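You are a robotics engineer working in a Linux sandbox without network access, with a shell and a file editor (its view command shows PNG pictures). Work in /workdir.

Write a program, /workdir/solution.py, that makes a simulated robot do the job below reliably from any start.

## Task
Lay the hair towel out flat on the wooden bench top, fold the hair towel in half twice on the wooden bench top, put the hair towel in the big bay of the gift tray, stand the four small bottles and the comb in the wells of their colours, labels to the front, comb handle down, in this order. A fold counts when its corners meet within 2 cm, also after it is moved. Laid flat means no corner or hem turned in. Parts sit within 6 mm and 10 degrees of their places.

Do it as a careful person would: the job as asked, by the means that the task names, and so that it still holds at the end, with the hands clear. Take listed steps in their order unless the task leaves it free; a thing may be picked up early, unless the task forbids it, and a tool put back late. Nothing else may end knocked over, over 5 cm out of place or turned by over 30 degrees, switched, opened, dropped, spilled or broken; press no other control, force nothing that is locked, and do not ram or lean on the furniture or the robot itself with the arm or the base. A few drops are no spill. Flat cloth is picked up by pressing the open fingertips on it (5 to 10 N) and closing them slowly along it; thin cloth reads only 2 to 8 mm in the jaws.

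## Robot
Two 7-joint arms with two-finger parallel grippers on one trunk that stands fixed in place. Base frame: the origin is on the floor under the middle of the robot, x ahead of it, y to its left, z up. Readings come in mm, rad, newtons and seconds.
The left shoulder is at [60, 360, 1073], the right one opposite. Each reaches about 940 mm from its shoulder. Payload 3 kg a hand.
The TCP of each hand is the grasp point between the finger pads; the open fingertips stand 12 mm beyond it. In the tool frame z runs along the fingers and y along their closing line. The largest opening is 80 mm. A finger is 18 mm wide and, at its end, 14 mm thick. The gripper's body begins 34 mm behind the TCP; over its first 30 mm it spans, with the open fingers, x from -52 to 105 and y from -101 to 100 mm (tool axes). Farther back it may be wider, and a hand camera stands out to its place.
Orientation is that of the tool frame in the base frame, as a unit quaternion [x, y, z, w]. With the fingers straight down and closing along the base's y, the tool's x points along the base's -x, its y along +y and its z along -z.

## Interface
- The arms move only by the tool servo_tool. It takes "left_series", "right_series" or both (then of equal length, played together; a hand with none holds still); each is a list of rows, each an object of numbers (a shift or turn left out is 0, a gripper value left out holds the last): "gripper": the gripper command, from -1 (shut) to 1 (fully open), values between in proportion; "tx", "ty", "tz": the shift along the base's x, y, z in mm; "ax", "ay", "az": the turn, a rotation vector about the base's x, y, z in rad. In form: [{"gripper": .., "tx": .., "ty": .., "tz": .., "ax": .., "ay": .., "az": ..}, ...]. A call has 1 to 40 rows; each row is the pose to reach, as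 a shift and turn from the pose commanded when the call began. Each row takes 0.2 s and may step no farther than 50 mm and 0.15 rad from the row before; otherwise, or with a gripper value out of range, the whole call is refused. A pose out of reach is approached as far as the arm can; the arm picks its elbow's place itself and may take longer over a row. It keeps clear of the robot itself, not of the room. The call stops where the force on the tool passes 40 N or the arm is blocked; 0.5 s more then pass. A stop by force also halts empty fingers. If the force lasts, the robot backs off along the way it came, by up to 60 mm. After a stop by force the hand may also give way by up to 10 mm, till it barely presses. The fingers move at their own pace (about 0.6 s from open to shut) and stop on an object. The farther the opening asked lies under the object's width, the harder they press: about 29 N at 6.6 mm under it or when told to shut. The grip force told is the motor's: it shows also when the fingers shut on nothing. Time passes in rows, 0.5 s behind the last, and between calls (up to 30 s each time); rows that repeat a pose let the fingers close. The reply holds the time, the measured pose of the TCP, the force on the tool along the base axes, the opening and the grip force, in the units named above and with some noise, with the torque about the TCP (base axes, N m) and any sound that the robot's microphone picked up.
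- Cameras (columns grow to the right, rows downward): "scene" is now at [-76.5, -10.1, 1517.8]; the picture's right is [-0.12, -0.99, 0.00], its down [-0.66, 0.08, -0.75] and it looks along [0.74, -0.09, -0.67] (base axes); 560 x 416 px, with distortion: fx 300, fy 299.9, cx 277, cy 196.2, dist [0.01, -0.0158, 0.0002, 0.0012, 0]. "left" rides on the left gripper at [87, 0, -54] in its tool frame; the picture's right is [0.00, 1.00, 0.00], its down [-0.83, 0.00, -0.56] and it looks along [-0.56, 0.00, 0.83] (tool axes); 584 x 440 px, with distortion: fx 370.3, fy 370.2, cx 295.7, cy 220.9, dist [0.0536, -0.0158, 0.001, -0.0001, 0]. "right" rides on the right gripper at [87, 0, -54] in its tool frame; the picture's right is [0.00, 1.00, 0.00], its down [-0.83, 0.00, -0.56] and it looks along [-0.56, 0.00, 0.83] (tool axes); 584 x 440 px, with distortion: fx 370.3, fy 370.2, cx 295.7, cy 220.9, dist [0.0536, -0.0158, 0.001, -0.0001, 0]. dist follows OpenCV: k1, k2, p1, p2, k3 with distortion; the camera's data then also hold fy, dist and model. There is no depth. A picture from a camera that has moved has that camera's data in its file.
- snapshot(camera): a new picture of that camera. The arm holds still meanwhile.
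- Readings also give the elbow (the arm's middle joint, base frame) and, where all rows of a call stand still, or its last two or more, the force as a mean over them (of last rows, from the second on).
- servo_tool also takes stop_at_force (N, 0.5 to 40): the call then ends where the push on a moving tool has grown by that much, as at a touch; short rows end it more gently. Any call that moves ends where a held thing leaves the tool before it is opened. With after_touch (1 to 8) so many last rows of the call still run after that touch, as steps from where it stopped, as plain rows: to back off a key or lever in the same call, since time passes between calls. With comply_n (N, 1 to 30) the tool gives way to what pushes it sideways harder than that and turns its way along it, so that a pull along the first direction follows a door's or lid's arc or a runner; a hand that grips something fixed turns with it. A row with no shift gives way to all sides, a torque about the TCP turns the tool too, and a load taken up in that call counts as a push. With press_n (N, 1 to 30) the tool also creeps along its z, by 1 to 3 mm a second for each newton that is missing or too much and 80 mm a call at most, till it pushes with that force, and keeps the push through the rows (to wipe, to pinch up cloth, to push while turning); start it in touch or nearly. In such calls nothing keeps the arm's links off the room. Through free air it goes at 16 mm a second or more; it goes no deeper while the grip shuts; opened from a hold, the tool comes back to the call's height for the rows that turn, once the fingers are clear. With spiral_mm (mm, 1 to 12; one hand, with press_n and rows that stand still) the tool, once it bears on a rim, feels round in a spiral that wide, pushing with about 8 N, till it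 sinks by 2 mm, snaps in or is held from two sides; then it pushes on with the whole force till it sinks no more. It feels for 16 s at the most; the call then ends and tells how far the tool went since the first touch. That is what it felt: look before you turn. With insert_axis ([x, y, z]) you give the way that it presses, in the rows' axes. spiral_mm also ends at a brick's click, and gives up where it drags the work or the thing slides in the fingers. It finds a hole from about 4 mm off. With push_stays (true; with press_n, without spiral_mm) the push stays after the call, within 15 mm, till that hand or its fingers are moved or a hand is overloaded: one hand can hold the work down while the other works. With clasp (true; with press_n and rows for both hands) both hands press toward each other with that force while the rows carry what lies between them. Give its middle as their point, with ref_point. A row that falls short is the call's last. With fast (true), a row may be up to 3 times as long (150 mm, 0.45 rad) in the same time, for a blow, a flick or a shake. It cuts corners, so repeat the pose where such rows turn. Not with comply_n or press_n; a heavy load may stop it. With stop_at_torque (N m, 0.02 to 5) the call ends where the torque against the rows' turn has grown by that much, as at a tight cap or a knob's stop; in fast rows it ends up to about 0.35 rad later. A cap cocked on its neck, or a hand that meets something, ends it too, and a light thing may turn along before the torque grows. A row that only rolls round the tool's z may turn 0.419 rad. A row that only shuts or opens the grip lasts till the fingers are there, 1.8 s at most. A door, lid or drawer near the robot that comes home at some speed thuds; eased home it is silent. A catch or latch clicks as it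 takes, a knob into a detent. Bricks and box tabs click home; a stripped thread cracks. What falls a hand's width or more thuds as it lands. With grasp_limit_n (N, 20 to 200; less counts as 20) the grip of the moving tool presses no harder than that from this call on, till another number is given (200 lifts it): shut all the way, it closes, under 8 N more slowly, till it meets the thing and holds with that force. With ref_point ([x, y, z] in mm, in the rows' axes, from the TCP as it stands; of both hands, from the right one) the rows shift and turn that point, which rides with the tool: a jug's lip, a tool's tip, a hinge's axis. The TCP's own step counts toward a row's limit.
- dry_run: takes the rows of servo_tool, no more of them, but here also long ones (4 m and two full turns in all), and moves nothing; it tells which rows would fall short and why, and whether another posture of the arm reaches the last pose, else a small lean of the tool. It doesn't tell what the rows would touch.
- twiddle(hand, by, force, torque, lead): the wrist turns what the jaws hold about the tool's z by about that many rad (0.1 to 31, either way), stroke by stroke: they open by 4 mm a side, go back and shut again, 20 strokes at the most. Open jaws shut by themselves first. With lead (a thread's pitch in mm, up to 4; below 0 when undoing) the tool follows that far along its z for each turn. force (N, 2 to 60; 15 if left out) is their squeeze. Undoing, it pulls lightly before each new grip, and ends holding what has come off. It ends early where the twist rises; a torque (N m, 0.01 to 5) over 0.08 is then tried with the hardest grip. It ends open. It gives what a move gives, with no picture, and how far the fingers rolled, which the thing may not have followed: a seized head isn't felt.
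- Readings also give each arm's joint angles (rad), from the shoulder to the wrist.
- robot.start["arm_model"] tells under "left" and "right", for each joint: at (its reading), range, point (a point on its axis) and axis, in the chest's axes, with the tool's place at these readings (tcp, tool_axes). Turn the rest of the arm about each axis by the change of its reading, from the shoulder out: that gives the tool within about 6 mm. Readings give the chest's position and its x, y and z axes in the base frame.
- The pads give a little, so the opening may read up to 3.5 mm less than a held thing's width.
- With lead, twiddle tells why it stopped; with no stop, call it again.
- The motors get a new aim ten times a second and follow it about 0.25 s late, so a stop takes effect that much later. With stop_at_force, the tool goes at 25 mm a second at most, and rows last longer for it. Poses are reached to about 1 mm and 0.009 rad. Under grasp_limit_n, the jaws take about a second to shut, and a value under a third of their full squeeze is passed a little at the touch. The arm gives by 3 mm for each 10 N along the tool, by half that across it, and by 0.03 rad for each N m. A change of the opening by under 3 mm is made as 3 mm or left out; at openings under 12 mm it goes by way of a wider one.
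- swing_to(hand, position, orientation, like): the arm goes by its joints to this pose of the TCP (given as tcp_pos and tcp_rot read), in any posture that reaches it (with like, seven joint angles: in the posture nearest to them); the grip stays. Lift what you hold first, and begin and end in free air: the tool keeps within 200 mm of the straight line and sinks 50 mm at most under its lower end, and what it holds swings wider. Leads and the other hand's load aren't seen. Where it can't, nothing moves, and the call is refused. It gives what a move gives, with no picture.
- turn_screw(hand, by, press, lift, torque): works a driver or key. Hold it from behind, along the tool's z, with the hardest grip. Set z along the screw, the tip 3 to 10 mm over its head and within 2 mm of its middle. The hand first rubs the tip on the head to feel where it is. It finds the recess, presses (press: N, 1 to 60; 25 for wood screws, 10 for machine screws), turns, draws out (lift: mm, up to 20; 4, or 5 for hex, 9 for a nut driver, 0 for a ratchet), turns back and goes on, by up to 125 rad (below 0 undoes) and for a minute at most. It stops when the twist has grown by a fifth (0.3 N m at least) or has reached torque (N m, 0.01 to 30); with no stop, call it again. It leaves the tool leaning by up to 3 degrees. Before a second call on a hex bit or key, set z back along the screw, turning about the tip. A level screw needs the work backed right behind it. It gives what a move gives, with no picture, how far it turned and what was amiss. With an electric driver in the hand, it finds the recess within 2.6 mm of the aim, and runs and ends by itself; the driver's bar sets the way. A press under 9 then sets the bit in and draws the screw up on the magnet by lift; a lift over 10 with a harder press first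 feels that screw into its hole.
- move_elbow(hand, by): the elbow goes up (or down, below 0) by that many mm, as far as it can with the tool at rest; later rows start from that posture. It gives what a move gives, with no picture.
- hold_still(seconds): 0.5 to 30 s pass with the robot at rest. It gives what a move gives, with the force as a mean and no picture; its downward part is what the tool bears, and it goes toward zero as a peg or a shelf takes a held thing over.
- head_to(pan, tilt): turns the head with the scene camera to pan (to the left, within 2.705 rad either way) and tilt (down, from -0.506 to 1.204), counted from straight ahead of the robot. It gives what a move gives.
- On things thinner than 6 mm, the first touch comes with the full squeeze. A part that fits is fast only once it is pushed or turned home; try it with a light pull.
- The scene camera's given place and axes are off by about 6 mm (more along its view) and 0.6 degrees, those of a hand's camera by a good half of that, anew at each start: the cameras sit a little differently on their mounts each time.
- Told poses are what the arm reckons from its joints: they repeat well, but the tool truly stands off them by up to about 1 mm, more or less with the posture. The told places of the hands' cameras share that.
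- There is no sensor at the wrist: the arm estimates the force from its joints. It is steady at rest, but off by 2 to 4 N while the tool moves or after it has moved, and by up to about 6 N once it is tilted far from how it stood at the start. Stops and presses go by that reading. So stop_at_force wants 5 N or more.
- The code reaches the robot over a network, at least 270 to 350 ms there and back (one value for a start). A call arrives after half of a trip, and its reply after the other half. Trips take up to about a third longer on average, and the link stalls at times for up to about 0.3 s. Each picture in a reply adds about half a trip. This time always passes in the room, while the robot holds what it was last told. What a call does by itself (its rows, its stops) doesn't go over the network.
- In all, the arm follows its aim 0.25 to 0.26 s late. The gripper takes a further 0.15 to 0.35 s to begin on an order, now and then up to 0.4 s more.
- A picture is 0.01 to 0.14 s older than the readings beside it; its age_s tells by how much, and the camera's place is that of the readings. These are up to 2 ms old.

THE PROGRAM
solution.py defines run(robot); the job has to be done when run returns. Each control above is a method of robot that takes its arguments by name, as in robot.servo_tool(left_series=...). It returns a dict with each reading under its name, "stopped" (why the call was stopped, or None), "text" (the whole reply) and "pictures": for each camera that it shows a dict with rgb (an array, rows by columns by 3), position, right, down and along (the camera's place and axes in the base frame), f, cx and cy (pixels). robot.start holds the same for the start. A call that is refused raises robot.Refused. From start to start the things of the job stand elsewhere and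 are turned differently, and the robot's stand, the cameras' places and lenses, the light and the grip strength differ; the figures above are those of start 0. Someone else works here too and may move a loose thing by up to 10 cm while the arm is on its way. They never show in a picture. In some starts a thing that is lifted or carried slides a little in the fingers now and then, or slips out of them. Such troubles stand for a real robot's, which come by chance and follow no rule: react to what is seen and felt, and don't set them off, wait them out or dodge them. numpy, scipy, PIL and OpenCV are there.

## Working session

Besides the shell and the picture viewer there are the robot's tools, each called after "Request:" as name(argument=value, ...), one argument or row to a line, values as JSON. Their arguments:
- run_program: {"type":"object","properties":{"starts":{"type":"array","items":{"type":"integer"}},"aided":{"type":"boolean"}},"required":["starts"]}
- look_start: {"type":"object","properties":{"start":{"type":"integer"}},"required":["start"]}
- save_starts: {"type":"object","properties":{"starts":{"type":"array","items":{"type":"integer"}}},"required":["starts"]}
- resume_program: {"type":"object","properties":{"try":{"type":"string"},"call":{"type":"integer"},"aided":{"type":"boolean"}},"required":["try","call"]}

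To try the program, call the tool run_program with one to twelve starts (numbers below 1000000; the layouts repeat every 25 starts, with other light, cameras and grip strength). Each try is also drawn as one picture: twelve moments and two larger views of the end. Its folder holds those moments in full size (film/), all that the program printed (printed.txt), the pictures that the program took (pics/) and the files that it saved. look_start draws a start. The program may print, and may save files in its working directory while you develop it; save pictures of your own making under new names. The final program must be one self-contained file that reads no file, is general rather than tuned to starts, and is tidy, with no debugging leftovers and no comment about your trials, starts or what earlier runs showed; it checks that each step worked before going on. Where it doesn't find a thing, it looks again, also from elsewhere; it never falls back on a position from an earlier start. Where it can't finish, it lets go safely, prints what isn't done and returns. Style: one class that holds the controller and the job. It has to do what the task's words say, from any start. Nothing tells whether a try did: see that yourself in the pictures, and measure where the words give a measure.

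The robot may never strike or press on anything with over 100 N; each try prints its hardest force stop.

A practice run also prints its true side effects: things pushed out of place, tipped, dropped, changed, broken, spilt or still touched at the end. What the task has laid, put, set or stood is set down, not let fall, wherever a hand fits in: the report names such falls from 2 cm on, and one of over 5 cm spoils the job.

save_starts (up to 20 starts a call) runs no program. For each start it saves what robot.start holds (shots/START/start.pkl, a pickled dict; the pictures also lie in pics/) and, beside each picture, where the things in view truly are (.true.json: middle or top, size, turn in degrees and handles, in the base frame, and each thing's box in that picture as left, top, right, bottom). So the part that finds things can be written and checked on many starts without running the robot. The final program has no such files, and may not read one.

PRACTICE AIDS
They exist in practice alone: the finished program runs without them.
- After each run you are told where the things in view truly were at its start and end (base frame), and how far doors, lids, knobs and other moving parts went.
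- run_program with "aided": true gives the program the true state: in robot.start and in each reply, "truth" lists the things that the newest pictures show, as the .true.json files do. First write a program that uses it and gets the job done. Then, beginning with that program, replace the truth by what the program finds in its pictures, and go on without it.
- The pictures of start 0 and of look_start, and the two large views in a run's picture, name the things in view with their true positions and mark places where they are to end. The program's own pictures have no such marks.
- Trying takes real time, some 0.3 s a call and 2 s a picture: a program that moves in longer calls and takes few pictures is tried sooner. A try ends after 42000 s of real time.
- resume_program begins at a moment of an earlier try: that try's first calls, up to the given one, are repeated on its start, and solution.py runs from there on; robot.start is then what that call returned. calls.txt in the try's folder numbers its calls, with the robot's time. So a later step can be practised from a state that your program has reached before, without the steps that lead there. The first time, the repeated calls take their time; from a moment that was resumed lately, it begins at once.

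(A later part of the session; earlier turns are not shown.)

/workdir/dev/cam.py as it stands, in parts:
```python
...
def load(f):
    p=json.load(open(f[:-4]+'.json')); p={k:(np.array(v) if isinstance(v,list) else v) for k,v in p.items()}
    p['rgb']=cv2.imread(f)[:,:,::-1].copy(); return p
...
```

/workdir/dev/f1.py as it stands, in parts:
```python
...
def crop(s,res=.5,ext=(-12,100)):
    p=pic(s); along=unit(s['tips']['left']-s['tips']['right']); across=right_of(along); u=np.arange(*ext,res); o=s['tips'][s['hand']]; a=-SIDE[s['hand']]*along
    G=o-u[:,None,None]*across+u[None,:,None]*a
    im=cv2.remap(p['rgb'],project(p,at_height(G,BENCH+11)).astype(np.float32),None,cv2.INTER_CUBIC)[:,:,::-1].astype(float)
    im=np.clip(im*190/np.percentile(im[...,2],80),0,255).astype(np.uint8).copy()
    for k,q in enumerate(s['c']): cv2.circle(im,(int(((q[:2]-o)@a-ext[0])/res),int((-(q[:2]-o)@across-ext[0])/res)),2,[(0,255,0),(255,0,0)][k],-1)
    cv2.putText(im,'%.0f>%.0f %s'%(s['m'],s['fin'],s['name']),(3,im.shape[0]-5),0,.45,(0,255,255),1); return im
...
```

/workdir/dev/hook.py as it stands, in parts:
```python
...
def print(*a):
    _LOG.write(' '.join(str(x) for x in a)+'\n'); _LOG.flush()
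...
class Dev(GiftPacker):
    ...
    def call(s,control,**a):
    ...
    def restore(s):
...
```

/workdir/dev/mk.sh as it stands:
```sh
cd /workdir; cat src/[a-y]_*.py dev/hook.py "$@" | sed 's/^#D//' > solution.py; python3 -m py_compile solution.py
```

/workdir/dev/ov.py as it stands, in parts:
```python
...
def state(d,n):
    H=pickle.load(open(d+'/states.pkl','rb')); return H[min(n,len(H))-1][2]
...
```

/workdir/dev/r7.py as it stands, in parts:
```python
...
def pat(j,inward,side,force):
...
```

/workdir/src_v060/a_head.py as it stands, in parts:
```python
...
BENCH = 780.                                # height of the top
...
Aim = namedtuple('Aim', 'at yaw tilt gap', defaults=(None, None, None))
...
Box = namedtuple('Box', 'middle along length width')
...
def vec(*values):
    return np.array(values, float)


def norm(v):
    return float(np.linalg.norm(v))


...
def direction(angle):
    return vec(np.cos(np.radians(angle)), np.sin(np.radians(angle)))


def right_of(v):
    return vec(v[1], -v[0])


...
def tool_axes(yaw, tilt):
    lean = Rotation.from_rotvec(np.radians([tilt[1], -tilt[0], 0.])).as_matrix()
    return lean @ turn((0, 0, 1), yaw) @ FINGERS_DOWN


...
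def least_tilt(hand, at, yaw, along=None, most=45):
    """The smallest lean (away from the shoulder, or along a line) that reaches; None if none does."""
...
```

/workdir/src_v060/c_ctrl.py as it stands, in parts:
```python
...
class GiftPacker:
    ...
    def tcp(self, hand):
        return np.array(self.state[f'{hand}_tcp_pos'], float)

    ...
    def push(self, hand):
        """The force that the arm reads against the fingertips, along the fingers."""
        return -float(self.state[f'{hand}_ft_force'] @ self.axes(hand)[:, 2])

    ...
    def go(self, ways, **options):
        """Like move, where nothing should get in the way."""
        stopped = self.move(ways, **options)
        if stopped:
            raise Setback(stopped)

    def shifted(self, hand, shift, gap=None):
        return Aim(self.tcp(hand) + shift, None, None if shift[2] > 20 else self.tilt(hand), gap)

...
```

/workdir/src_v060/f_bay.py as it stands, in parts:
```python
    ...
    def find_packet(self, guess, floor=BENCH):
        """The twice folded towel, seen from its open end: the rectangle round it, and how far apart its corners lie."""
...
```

```bash
cd /workdir && for s in 1013 1015 1017; do ls runs/062_start$s/pics | tail -3; done; python3 - <<'EOF'
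from PIL import Image
import glob
ims=[]
for s in (1013,1015,1017,1018):
    f=sorted(glob.glob(f'/workdir/runs/062_start{s}/pics/*right.png'))[-1]
    im=Image.open(f).convert('RGB'); print(f,im.size)
    ims.append(im.crop((200,120,500,380)).resize((750,650),Image.LANCZOS))
M=Image.new('RGB',(1500,1300))
for i,im in enumerate(ims): M.paste(im,(750*(i%2),650*(i//2)))
M.save('/tmp/pat.png')
EOF
```

```text
225_scene.png
227_right.json
227_right.png
492_scene.png
494_right.json
494_right.png
334_scene.png
336_right.json
336_right.png
/workdir/runs/062_start1013/pics/227_right.png (584, 440)
/workdir/runs/062_start1015/pics/494_right.png (584, 440)
/workdir/runs/062_start1017/pics/336_right.png (584, 440)
/workdir/runs/062_start1018/pics/188_right.png (584, 440)
```

View /tmp/pat.png

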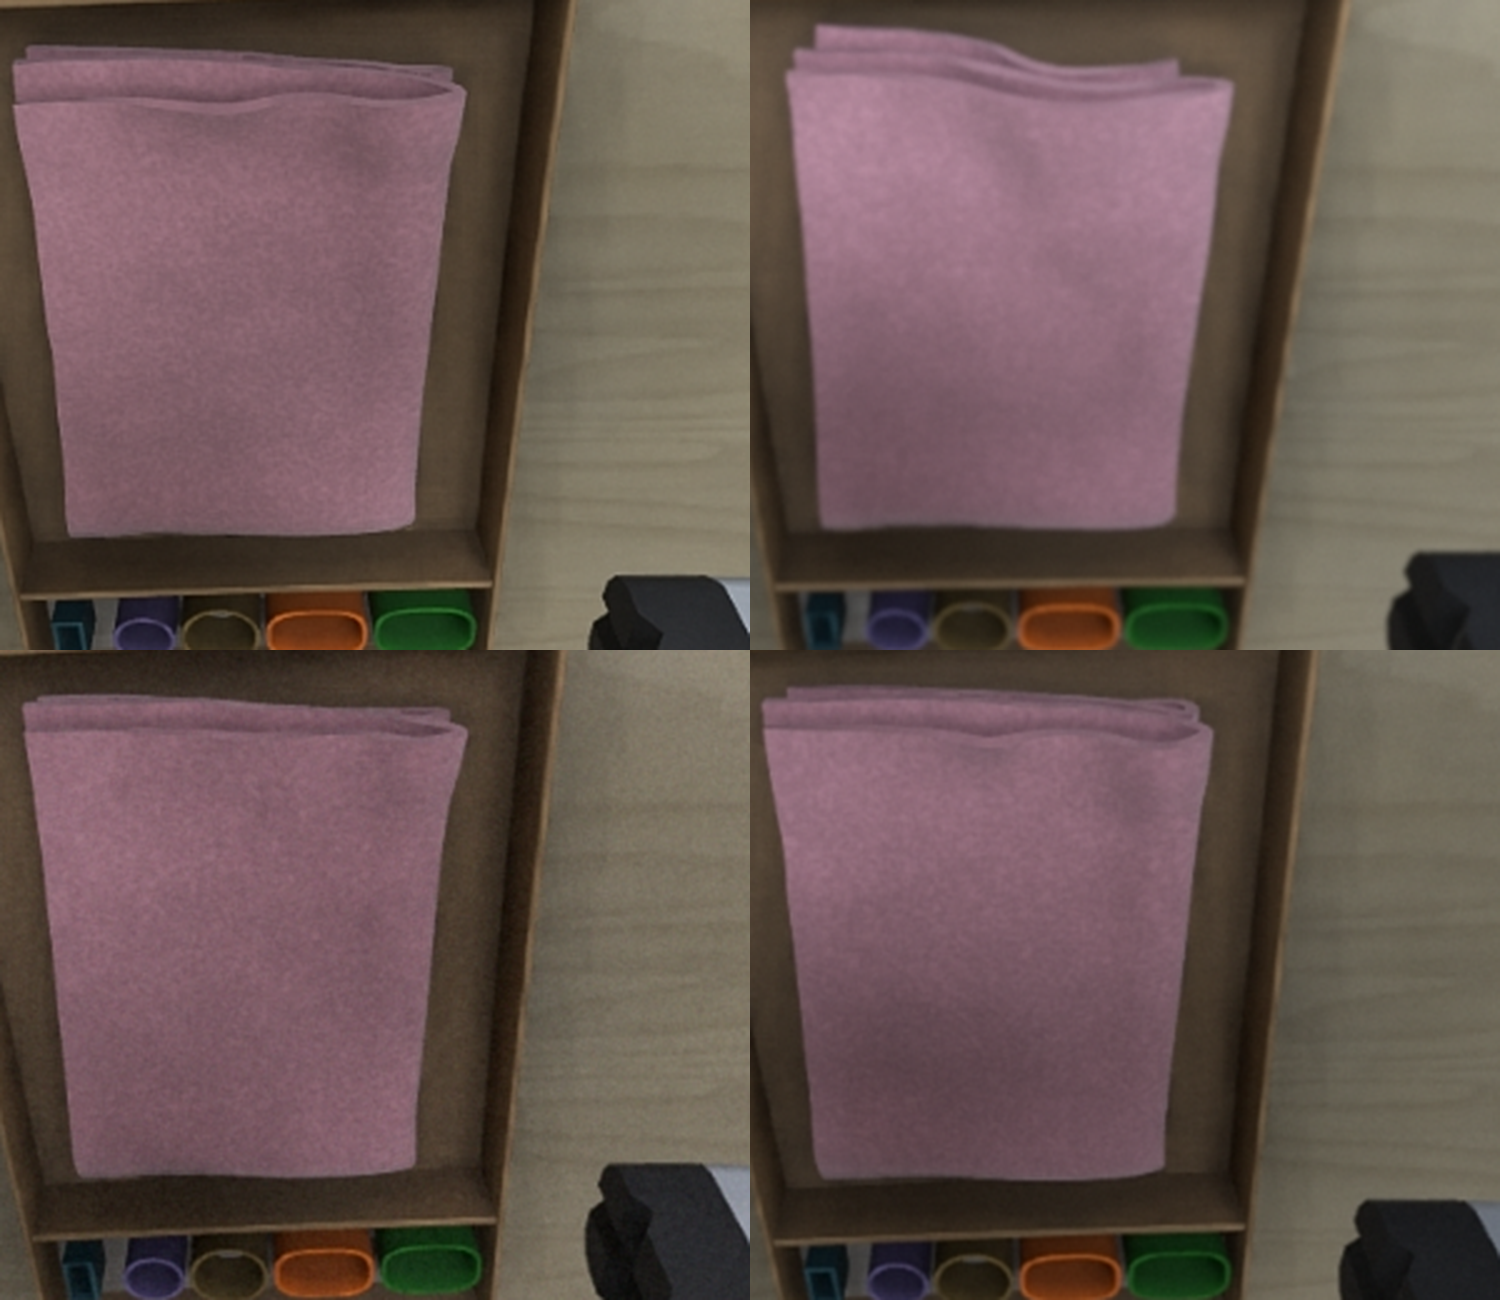

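```bash
cd /workdir && python3 - <<'EOF'
import re,glob,numpy as np
for d in sorted(glob.glob('runs/062_*')):
    print(d)
    for l in open(d+'/log.txt'):
        m=re.match(r'#(\d+) t\d+ (find_packet|fold_once|lay_in_bay) .*\| (\[\[.*\]\])',l)
        if m:
            c=np.array(eval(m.group(3)),float)
            if m.group(2)!='find_packet': continue
            f=max(np.linalg.norm(p[:2]-q[:2]) for p in c for q in c); s=max(np.linalg.norm(p-q) for p in c for q in c)
            o=np.argsort(c[:,2]); c=c[o]
            print('  ',m.group(1),'flat %.1f space %.1f'%(f,s),c[0].astype(int).tolist(),(c[1:]-c[0]).astype(int).tolist())
EOF
```

```text
runs/062_start1013
   132 flat 10.3 space 24.3 [848, -54, 783] [[-4, -8, 4], [1, -9, 14], [-4, 0, 24]]
   139 flat 10.0 space 24.4 [500, -36, 781] [[-8, 4, 2], [-10, 0, 13], [-1, 4, 24]]
   162 flat 15.3 space 24.4 [566, -308, 787] [[-10, 6, 4], [-9, 1, 14], [5, 3, 23]]
   167 flat 16.3 space 24.3 [568, -312, 787] [[-9, 5, 4], [-8, 0, 14], [7, 2, 22]]
   188 flat 15.5 space 20.2 [569, -311, 787] [[-10, 4, 5], [-7, 1, 13], [5, 0, 18]]
runs/062_start1014
   106 flat 12.1 space 20.7 [852, -52, 784] [[-4, -7, 7], [-3, -9, 14], [-8, 2, 19]]
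   113 flat 10.8 space 20.2 [500, -37, 782] [[-8, 5, 5], [-10, 3, 12], [0, 7, 19]]
   136 flat 14.3 space 18.0 [569, -410, 788] [[-9, 5, 7], [-11, 2, 13], [3, 5, 17]]
   157 flat 12.0 space 17.5 [569, -410, 788] [[-9, 5, 6], [-11, 3, 13], [1, 4, 17]]
runs/062_start1015
   152 flat 8.5 space 23.0 [847, -53, 783] [[-3, -8, 4], [2, -4, 16], [0, 0, 23]]
   159 flat 9.5 space 25.1 [501, -29, 779] [[-9, 3, 5], [-6, -2, 17], [-2, 0, 25]]
   182 flat 13.9 space 22.8 [571, -305, 787] [[-13, 2, 4], [-6, -3, 16], [0, -3, 22]]
   387 flat 9.8 space 24.2 [845, -52, 783] [[-4, -9, 3], [0, -5, 15], [-3, -1, 24]]
   394 flat 8.9 space 25.2 [500, -31, 781] [[-8, 4, 2], [-6, 0, 15], [-2, 2, 25]]
   417 flat 14.8 space 24.1 [567, -305, 787] [[-12, 5, 3], [-5, -1, 15], [1, -2, 22]]
   438 flat 14.2 space 22.9 [568, -305, 787] [[-12, 5, 3], [-6, -2, 13], [-1, -4, 21]]
runs/062_start1017
   103 flat 34.0 space 40.0 [845, -57, 787] [[-6, -9, 1], [-5, -4, 11], [-22, 21, 22]]
   238 flat 11.0 space 20.5 [848, -48, 783] [[-2, -8, 7], [-1, -11, 13], [-6, -5, 19]]
   245 flat 13.0 space 21.1 [503, -32, 781] [[-10, 2, 6], [-13, 1, 11], [-7, 6, 19]]
   268 flat 11.4 space 20.2 [570, -308, 787] [[-11, 3, 7], [-10, 0, 13], [-2, 2, 20]]
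   289 flat 12.4 space 18.7 [572, -308, 787] [[-12, 3, 7], [-12, -1, 13], [-5, 0, 18]]
runs/062_start1018
   103 flat 11.4 space 18.5 [849, -53, 785] [[-7, -9, 3], [0, -8, 13], [-4, -2, 18]]
   110 flat 12.2 space 18.2 [506, -35, 784] [[-10, 7, 3], [-10, 1, 12], [-4, 5, 17]]
   133 flat 13.6 space 17.7 [569, -360, 789] [[-11, 8, 3], [-9, 2, 12], [-1, 4, 17]]
   154 flat 13.5 space 17.3 [569, -360, 788] [[-10, 9, 4], [-8, 2, 12], [-1, 2, 17]]
runs/062_start1021
   104 flat 21.0 space 29.9 [848, -52, 784] [[-5, -8, 3], [-3, -8, 12], [-12, 11, 25]]
   321 flat 28.6 space 36.8 [843, -54, 785] [[-5, -9, 3], [-5, -3, 12], [-22, 14, 26]]
   449 flat 11.4 space 20.3 [844, -50, 784] [[-5, -8, 4], [-3, -11, 14], [-7, -2, 19]]
   456 flat 13.2 space 19.7 [504, -33, 784] [[-9, 5, 2], [-13, 2, 12], [-4, 7, 18]]
   479 flat 13.2 space 18.6 [564, -310, 790] [[-9, 7, 2], [-11, 4, 12], [2, 6, 17]]
   500 flat 12.6 space 17.5 [566, -310, 789] [[-9, 6, 3], [-12, 4, 12], [-1, 4, 17]]
```

```bash
cd /workdir && cat > dev/r8h.py <<'EOF'
def stat(j,tag):
    j.call('snapshot',camera='scene')
    c=np.array(j.seen['hair towel']['own_corners'])
    f=max(norm(p[:2]-q[:2]) for p in c for q in c); s=max(norm(p-q) for p in c for q in c)
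    c=c[np.argsort(c[:,2])]
    print('RES n%d %s flat %.1f space %.1f'%(j.n,tag,f,s),c[0].astype(int).tolist(),(c[1:]-c[0]).astype(int).tolist())
def pat(j,p,floor,inward,side,force,hand='right'):
    at=p.middle-(p.length/2-inward)*p.along+(p.width/2-side)*right_of(p.along)
    tilt=least_tilt(hand,vec(*at,floor+30),0.)
    at=at-12*tool_axes(0.,tilt)[:2,2]
    j.go({hand:[Aim(vec(*at,floor+90),0.,None,0.),Aim(vec(*at,floor+50),tilt=tilt)]},rest=3)
    off=float(np.clip(j.push(hand),-1,5))
    j.go({hand:Aim(vec(*at,floor+30),tilt=tilt)},step=10.)
    for _ in range(2): j.call('servo_tool',**{hand+'_series':[{'tz':0.}]*5},press_n=force+off)
    print('   pressed %.1f %.1f'%(j.tcp(hand)[2]-12-floor,j.push(hand)),tilt)
    j.go({hand:[j.shifted(hand,vec(0,0,15)),j.shifted(hand,vec(0,0,70))]},step=15.)
    stat(j,'pat %d %d %d'%(inward,side,force))
def start(robot):
    j=Dev(robot); assert j.restore()
    stat(j,'start')
    t=j.seen['hair towel']; c=np.array(t['own_corners']).mean(0)
    mid=np.array(t['centre'][:2]); bay=mid[1]<j.lane
    along=direction(0. if bay else 90.)
    floor=BENCH+4*bay
    p,e=j.find_packet(Box(mid,along,209.,145.),floor)
    print('packet',p,e)
    return j,p,floor
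EOF
cat > dev/r8.py <<'EOF'
def run(robot):
    j,p,floor=start(robot)
    for a in ((12,12,15),(12,12,25),(12,40,15),(12,70,15),(40,12,15),(12,12,15),(4,4,15),(25,25,25)):
        pat(j,p,floor,*a)
    j.find_packet(p,floor)
EOF
sh dev/mk.sh dev/r8h.py dev/r8.py && echo ok; grep -n "^38[5-9] \|^387" runs/062_start1015/calls.txt; grep -n "^13[0-4] " runs/062_start1013/calls.txt
```

```text
ok
385:385 1039.8 s servo_tool
386:386 1043.8 s servo_tool
387:387 1044.1 s snapshot
388:388 1048.1 s servo_tool
389:389 1053.0 s servo_tool
130:130 332.8 s servo_tool
131:131 336.6 s servo_tool
132:132 337.0 s snapshot
133:133 341.7 s servo_tool
134:134 345.9 s servo_tool
```

Request:
resume_program(
  try="062_start1013",
  call=132,
  aided=true,
)

```text
start 1013: the program crashed; ended at 362 s after 14 calls; force stops 0; side effects: none; picture: runs/063_start1013/film.png
truly, at the start (base frame, mm): hair towel middle [658.0, 52.0, 803.0], its own corners [[772.0, 98.0, 783.0], [638.0, 38.0, 785.0], [567.0, 146.0, 784.0], [727.0, -64.0, 784.0]], 24% lying open; wooden bench top top [770.0, -150.0, 780.0], turned -90.0 degrees; big bay of the gift tray top [667.0, -240.0, 784.0], turned -90.0 degrees; mini shampoo middle [763.0, -448.0, 833.0], turned -107.0 degrees; mini conditioner middle [628.0, -495.0, 841.0], turned -105.0 degrees; hair oil middle [604.0, -593.0, 821.0], turned -2.0 degrees; hair serum middle [568.0, -515.0, 833.0], turned -90.0 degrees; comb middle [568.0, -459.0, 855.0], turned -90.0 degrees; gift tray middle [705.0, -240.0, 798.0], turned -90.0 degrees; kit board middle [600.0, -455.0, 795.0], turned -90.0 degrees; lab beaker middle [995.0, 225.0, 827.0], turned -180.0 degrees
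truly, at the end (base frame, mm): hair towel middle [780.0, 38.0, 792.0], its own corners [[861.0, -49.0, 801.0], [861.0, -49.0, 783.0], [858.0, -57.0, 787.0], [864.0, -57.0, 797.0]], 27% lying open; wooden bench top top [770.0, -150.0, 780.0], turned -90.0 degrees; big bay of the gift tray top [667.0, -240.0, 784.0], turned -90.0 degrees; gift tray middle [705.0, -240.0, 798.0], turned -90.0 degrees; lab beaker middle [995.0, 225.0, 827.0], turned -180.0 degrees; conditioner bottle middle [1179.0, -10.0, 941.0], turned -91.0 degrees; conditioner bottle middle [1177.0, -91.0, 941.0], turned -90.0 degrees; flip lid middle [1177.0, 81.0, 840.0], turned to 0.0 degrees (shut 0.0, open 165.0); conditioner bottle middle [1177.0, -165.0, 941.0], turned -90.0 degrees; conditioner bottle middle [1177.0, 81.0, 941.0], turned -90.0 degrees; kitchen scale tare button middle [1094.0, 230.0, 799.0], slid to -0.0 (shut 0.0, open 2.0); conditioner bottle middle [1189.0, -251.0, 941.0], turned -78.0 degrees; conditioner bottle middle [1255.0, -91.0, 941.0], turned -92.0 degrees; conditioner bottle middle [1255.0, 7.0, 941.0], turned -88.0 degrees; conditioner bottle middle [1255.0, -165.0, 941.0], turned -88.0 degrees; conditioner bottle middle [1255.0, 81.0, 941.0], turned -92.0 degrees
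truly, parts that move: flip lid turns from 0 (shut) to 165 (open) degrees: 0 at the start, 0 to 0 on the way, 0 at the end; kitchen scale tare button slides from 0 (shut) to 2 (open) mm: -0 at the start, -0 to -0 on the way, -0 at the end
Traceback (most recent call last):
  File "solution.py", line 2002, in run
    pat(j,p,floor,*a)
    ~~~^^^^^^^^^^^^^^
  File "solution.py", line 1987, in pat
    j.go({hand:[j.shifted(hand,vec(0,0,15)),j.shifted(hand,vec(0,0,70))]},step=15.)
    ~~~~^^^^^^^^^^^^^^^^^^^^^^^^^^^^^^^^^^^^^^^^^^^^^^^^^^^^^^^^^^^^^^^^^^^^^^^^^^^
  File "solution.py", line 980, in go
    raise Setback(stopped)
<run_path>.Setback: the right hand fell short of [851. -42. 873.]
```

Request:
resume_program(
  try="062_start1015",
  call=152,
  aided=true,
)

```text
start 1015: the program crashed; ended at 399 s after 0 calls; force stops 0; side effects: none; picture: runs/064_start1015/film.png
truly, at the start (base frame, mm): hair towel middle [699.0, 66.0, 808.0], its own corners [[813.0, 77.0, 783.0], [681.0, 40.0, 783.0], [641.0, 178.0, 783.0], [701.0, -11.0, 784.0]], 20% lying open; wooden bench top top [770.0, -150.0, 780.0], turned -90.0 degrees; big bay of the gift tray top [667.0, -240.0, 784.0], turned -90.0 degrees; mini shampoo middle [621.0, -594.0, 833.0], turned -147.0 degrees; mini conditioner middle [628.0, -495.0, 841.0], turned -105.0 degrees; hair oil middle [722.0, -413.0, 821.0], turned 44.0 degrees; hair serum middle [568.0, -515.0, 833.0], turned -90.0 degrees; comb middle [568.0, -459.0, 855.0], turned -90.0 degrees; kit board middle [600.0, -455.0, 795.0], turned -90.0 degrees; gift tray middle [705.0, -240.0, 798.0], turned -90.0 degrees
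truly, at the end (base frame, mm): hair towel middle [775.0, 41.0, 792.0], its own corners [[849.0, -57.0, 799.0], [844.0, -61.0, 787.0], [847.0, -53.0, 783.0], [847.0, -53.0, 806.0]], 26% lying open; wooden bench top top [770.0, -150.0, 780.0], turned -90.0 degrees; big bay of the gift tray top [667.0, -240.0, 784.0], turned -90.0 degrees; mini shampoo middle [621.0, -594.0, 833.0], turned -147.0 degrees; mini conditioner middle [628.0, -495.0, 841.0], turned -105.0 degrees; hair oil middle [722.0, -413.0, 821.0], turned 44.0 degrees; hair serum middle [568.0, -515.0, 833.0], turned -90.0 degrees; comb middle [568.0, -459.0, 855.0], turned -90.0 degrees; gift tray middle [705.0, -240.0, 798.0], turned -90.0 degrees; conditioner bottle middle [1177.0, -165.0, 941.0], turned -90.0 degrees; conditioner bottle middle [1184.0, -78.0, 941.0], turned -93.0 degrees; conditioner bottle middle [1183.0, 8.0, 941.0], turned -89.0 degrees; conditioner bottle middle [1184.0, -246.0, 941.0], turned -87.0 degrees; lab beaker middle [995.0, 225.0, 827.0], turned -180.0 degrees
truly, parts that move: flip lid turns from 0 (shut) to 165 (open) degrees: 0 at the start, 0 to 0 on the way, 0 at the end
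Traceback (most recent call last):
  File "solution.py", line 2000, in run
    j,p,floor=start(robot)
              ~~~~~^^^^^^^
  File "solution.py", line 1990, in start
    j=Dev(robot); assert j.restore()
                         ~~~~~~~~~^^
AssertionError
```

```bash
cd /workdir; cat runs/063_start1013/log.txt | cut -c1-240; grep -n "^15[0-4] " runs/062_start1015/calls.txt; ls runs/062_start1015; python3 - <<'EOF'
import pickle
H=pickle.load(open('/workdir/runs/062_start1015/states.pkl','rb'))
print(len(H)); print([(t,p) for t,p,d in H[148:155]])
EOF
grep -n "def least_tilt" -A22 src/a_head.py; grep -n "def in_reach" -A16 src/a_head.py
```

```text
restored /workdir/runs/053_start639/states.pkl 168
RES n169 start flat 10.3 space 24.3 [848, -54, 783] [[-4, -8, 4], [1, -9, 14], [-4, 0, 24]]
#171 t340 find_packet [[[774.0, 39.0] [0.0, 1.0] 209.00 145.00] 780.00] -> [[[776.3, 48.6] [-0.0, 1.0] 214.96 154.82] 7.98] | w 79.8 79.8 | [[844, -54, 807], [848, -54, 783], [844, -62, 787], [849, -63, 797]] 0.27 MAX 10.3
packet Box(middle=array([776.3,  48.6]), along=array([-0.,  1.]), length=np.float64(214.95523280332696), width=np.float64(154.81949524256402)) 7.979908331303925
   pressed 11.9 14.0 [18.6  7.5]
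RES n177 pat 12 12 15 flat 9.8 space 19.1 [852, -53, 783] [[-3, -8, 4], [2, -9, 13], [-2, 0, 19]]
   pressed 10.7 24.5 [18.6  7.5]
150:150 394.1 s servo_tool
151:151 398.7 s servo_tool
152:152 399.0 s snapshot
153:153 403.5 s servo_tool
154:154 407.7 s servo_tool
calls.txt
film
film.png
log.txt
packet_152.pk
packet_159.pk
packet_182.pk
packet_387.pk
packet_394.pk
packet_417.pk
packet_438.pk
pics
printed.txt
solution.py
states.pkl
438
[(389.5, [781.4, -36.9, 880.6]), (394.1, [399.4, 519.6, 1119.4]), (398.7, [399.6, 519.6, 1119.7]), (None, None), (403.5, [399.9, 519.4, 1119.5]), (407.7, [776.2, 43.2, 821.5]), (414.7, [597.1, 45.1, 808.8])]
154:def least_tilt(hand, at, yaw, along=None, most=45):
155-    """The smallest lean (away from the shoulder, or along a line) that reaches; None if none does."""
156-    outward = unit((at - SHOULDER[hand])[:2])
157-    if along is not None:
158-        outward = along * np.sign(along @ outward)
159-    for angle in range(most + 1):
160-        if in_reach(hand, at, tool_axes(yaw, angle * outward)):
161-            return angle * outward
162-    return None
163-
164-
165-# ---------------------------------------------------------------- pictures
166-
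167-def project(picture, points):
168-    """Pixel coordinates of points in space."""
169-    axes = np.array([picture['right'], picture['down'], picture['along']])
170-    local = (np.asarray(points, float) - picture['position']) @ axes.T
171-    depth = np.maximum(local[..., 2], 1e-3)
172-    x, y = local[..., 0] / depth, local[..., 1] / depth
173-    k1, k2, p1, p2, k3 = picture['dist']
174-    r2 = np.minimum(x * x + y * y, 2.5)
175-    radial = 1 + r2 * (k1 + r2 * (k2 + r2 * k3))
176-    u = x * radial + 2 * p1 * x * y + p2 * (r2 + 2 * x * x)
150:def in_reach(hand, at, axes):
151-    return stretch(hand, at, axes) < 0.974
152-
153-
154-def least_tilt(hand, at, yaw, along=None, most=45):
155-    """The smallest lean (away from the shoulder, or along a line) that reaches; None if none does."""
156-    outward = unit((at - SHOULDER[hand])[:2])
157-    if along is not None:
158-        outward = along * np.sign(along @ outward)
159-    for angle in range(most + 1):
160-        if in_reach(hand, at, tool_axes(yaw, angle * outward)):
161-            return angle * outward
162-    return None
163-
164-
165-# ---------------------------------------------------------------- pictures
166-
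```

```bash
cd /workdir && python3 - <<'EOF'
s=open('dev/r8h.py').read()
a=s.index('def pat('); b=s.index('def start(')
s=s[:a]+'''def pat(j,p,floor,inward,side,height,hand='right'):
    at=p.middle-(p.length/2-inward)*p.along+(p.width/2-side)*right_of(p.along)
    tilt=least_tilt(hand,vec(*at,floor+20),0.)
    axes=tool_axes(0.,tilt)
    low=vec(*at,floor+height+9*abs(axes[2,0])+14*abs(axes[2,1]))-12*axes[:,2]
    j.go({hand:[Aim(low+(0,0,60),0.,None,0.),Aim(low+(0,0,22),tilt=tilt)]},rest=2)
    f0=j.state[hand+'_ft_force'][2]
    j.go({hand:Aim(low,tilt=tilt)},step=8.,rest=3)
    print('   pressed %.1f'%(j.state[hand+'_ft_force'][2]-f0),tilt,j.tcp(hand)-low)
    j.go({hand:[Aim(low+(0,0,22),tilt=tilt),Aim(low+(0,0,60))]},step=15.)
    stat(j,'pat %d %d %d'%(inward,side,height))
'''+s[b:]
open('dev/r8h.py','w').write(s)
EOF
cat > dev/r8.py <<'EOF'
def run(robot):
    j,p,floor=start(robot)
    for a in ((14,14,12),(14,14,10),(14,40,10),(14,70,10),(40,14,10),(14,14,10),(5,5,10),(25,25,10),(14,14,8)):
        pat(j,p,floor,*a)
    j.find_packet(p,floor)
EOF
sh dev/mk.sh dev/r8h.py dev/r8.py && echo ok; grep -n "^41[4-8] " runs/062_start1015/calls.txt; grep -n "^1[78][0-9] " runs/062_start1015/calls.txt
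```

```text
ok
414:414 1128.5 s servo_tool
415:415 1128.8 s snapshot
416:416 1131.5 s servo_tool
417:417 1131.8 s snapshot
418:418 1132.3 s snapshot
170:170 457.7 s servo_tool
171:171 461.5 s servo_tool
172:172 464.5 s servo_tool
173:173 468.1 s servo_tool
174:174 468.4 s snapshot
175:175 474.7 s servo_tool
176:176 475.0 s snapshot
177:177 480.0 s servo_tool
178:178 480.3 s snapshot
179:179 483.0 s servo_tool
180:180 483.3 s snapshot
181:181 486.0 s servo_tool
182:182 486.2 s snapshot
183:183 489.0 s servo_tool
184:184 492.8 s servo_tool
185:185 493.1 s snapshot
186:186 496.3 s servo_tool
187:187 499.4 s servo_tool
188:188 500.9 s servo_tool
189:189 504.7 s servo_tool
```

Request:
resume_program(
  try="062_start1015",
  call=151,
  aided=true,
)

```text
start 1015: the program ran to its end; ended at 462 s after 41 calls; force stops 0; side effects: none; picture: runs/065_start1015/film.png
truly, at the start (base frame, mm): hair towel middle [699.0, 66.0, 808.0], its own corners [[813.0, 77.0, 783.0], [681.0, 40.0, 783.0], [641.0, 178.0, 783.0], [701.0, -11.0, 784.0]], 20% lying open; wooden bench top top [770.0, -150.0, 780.0], turned -90.0 degrees; big bay of the gift tray top [667.0, -240.0, 784.0], turned -90.0 degrees; mini shampoo middle [621.0, -594.0, 833.0], turned -147.0 degrees; mini conditioner middle [628.0, -495.0, 841.0], turned -105.0 degrees; hair oil middle [722.0, -413.0, 821.0], turned 44.0 degrees; hair serum middle [568.0, -515.0, 833.0], turned -90.0 degrees; comb middle [568.0, -459.0, 855.0], turned -90.0 degrees; kit board middle [600.0, -455.0, 795.0], turned -90.0 degrees; gift tray middle [705.0, -240.0, 798.0], turned -90.0 degrees
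truly, at the end (base frame, mm): hair towel middle [776.0, 41.0, 792.0], its own corners [[854.0, -57.0, 795.0], [845.0, -60.0, 786.0], [849.0, -51.0, 783.0], [855.0, -54.0, 804.0]], 26% lying open; wooden bench top top [770.0, -150.0, 780.0], turned -90.0 degrees; big bay of the gift tray top [667.0, -240.0, 784.0], turned -90.0 degrees; mini shampoo middle [621.0, -594.0, 833.0], turned -147.0 degrees; mini conditioner middle [628.0, -495.0, 841.0], turned -105.0 degrees; hair oil middle [722.0, -413.0, 821.0], turned 44.0 degrees; hair serum middle [568.0, -515.0, 833.0], turned -90.0 degrees; comb middle [568.0, -459.0, 855.0], turned -90.0 degrees; gift tray middle [705.0, -240.0, 798.0], turned -90.0 degrees; conditioner bottle middle [1184.0, -78.0, 941.0], turned -93.0 degrees; conditioner bottle middle [1183.0, 8.0, 941.0], turned -89.0 degrees; conditioner bottle middle [1184.0, -246.0, 941.0], turned -87.0 degrees; lab beaker middle [995.0, 225.0, 827.0], turned -180.0 degrees
truly, parts that move: flip lid turns from 0 (shut) to 165 (open) degrees: 0 at the start, 0 to 0 on the way, 0 at the end; kitchen scale tare button slides from 0 (shut) to 2 (open) mm: -0 at the start, -0 to -0 on the way, -0 at the end
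```

```bash
cd /workdir && cut -c1-200 runs/065_start1015/log.txt; python3 - <<'EOF'
from PIL import Image
import glob
fs=sorted(glob.glob('/workdir/runs/065_start1015/pics/*right.png'))
print(fs)
M=Image.new('RGB',(1600,700))
for i,f in enumerate((fs[0],fs[-1])):
    im=Image.open(f).convert('RGB')
    M.paste(im.crop((140,60,460,340)).resize((800,700),Image.LANCZOS),(800*i,0))
M.save('/tmp/pat.png')
EOF
```

```text
restored /workdir/runs/062_start1015/states.pkl 151
RES n152 start flat 8.5 space 23.0 [847, -53, 783] [[-3, -8, 4], [2, -4, 16], [0, 0, 23]]
#154 t400 find_packet [[[775.0, 41.0] [0.0, 1.0] 209.00 145.00] 780.00] -> [[[776.0, 43.8] [-0.0, 1.0] 217.20 153.65] 14.54] | w 79.8 79.4 | [[849, -57, 799], [844, -61, 787], [847, -53, 783], [847, -
packet Box(middle=array([776. ,  43.8]), along=array([-0.,  1.]), length=np.float64(217.20151155251546), width=np.float64(153.64652433923175)) 14.54172200105598
   pressed 2.8 [17.7  7. ] [ 0.2 -0.3  1. ]
RES n158 pat 14 14 12 flat 8.6 space 21.1 [847, -53, 783] [[-3, -8, 4], [3, -5, 14], [2, -1, 21]]
   pressed 2.1 [17.7  7. ] [ 0.4 -0.   1.6]
RES n162 pat 14 14 10 flat 9.8 space 21.2 [848, -52, 783] [[-4, -9, 4], [3, -6, 13], [2, -2, 21]]
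   pressed 3.8 [10.2  4.2] [0.4 0.2 2.4]
RES n166 pat 14 40 10 flat 9.8 space 21.2 [848, -52, 783] [[-4, -9, 4], [3, -5, 13], [2, -2, 21]]
   pressed 5.8 [1.8 0.8] [0.5 0.5 2.9]
RES n170 pat 14 70 10 flat 8.5 space 21.3 [848, -52, 783] [[-3, -8, 4], [3, -5, 13], [3, -2, 21]]
   pressed 3.3 [21.1  9.1] [0.6 0.8 2.4]
RES n174 pat 40 14 10 flat 10.6 space 21.2 [848, -52, 783] [[-4, -9, 4], [4, -6, 12], [3, -1, 21]]
   pressed 3.9 [17.7  7. ] [0.1 0.1 1.7]
RES n178 pat 14 14 10 flat 9.9 space 21.5 [848, -52, 783] [[-3, -9, 4], [4, -6, 12], [4, -2, 21]]
   pressed 2.0 [20.5  7.9] [ 0.2 -0.   0.6]
RES n182 pat 5 5 10 flat 10.6 space 21.7 [848, -52, 783] [[-3, -9, 3], [5, -6, 12], [5, -2, 21]]
   pressed 4.3 [15.7  6.6] [ 0.7 -0.1  2.1]
RES n186 pat 25 25 10 flat 10.8 space 21.7 [849, -52, 783] [[-4, -8, 4], [5, -6, 12], [5, -2, 21]]
   pressed 5.6 [17.7  7. ] [0.7 0.8 3. ]
RES n190 pat 14 14 8 flat 11.7 space 22.0 [849, -51, 783] [[-4, -9, 3], [5, -6, 12], [6, -3, 21]]
#192 t461 find_packet [[[776.0, 43.8] [-0.0, 1.0] 217.20 153.65] 780.00] -> [[[776.0, 43.8] [-0.1, 1.0] 218.75 154.64] 15.87] | w 79.8 80.1 | [[854, -57, 795], [845, -60, 786], [849, -51, 783], [855, 
['/workdir/runs/065_start1015/pics/192_right.png', '/workdir/runs/065_start1015/pics/230_right.png']
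```

View /tmp/pat.png

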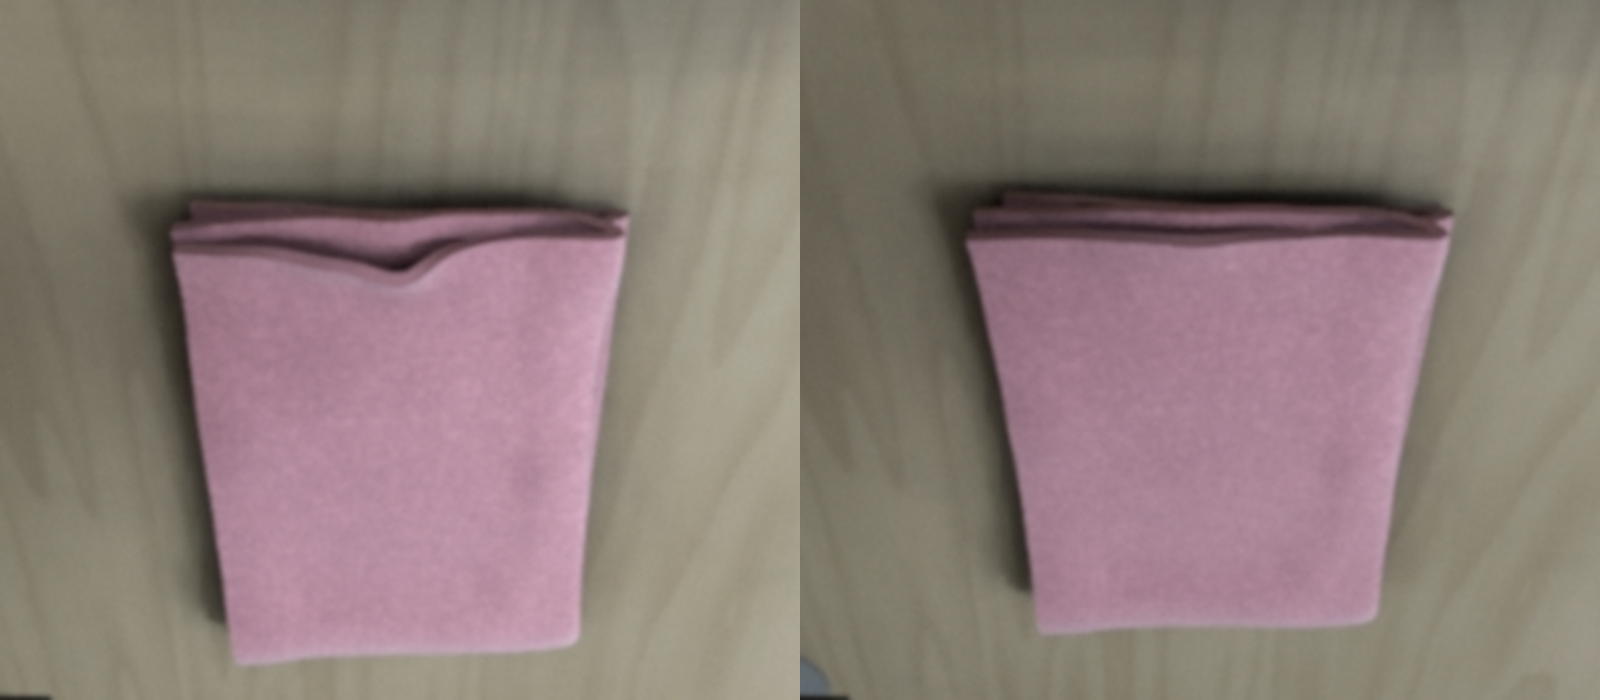

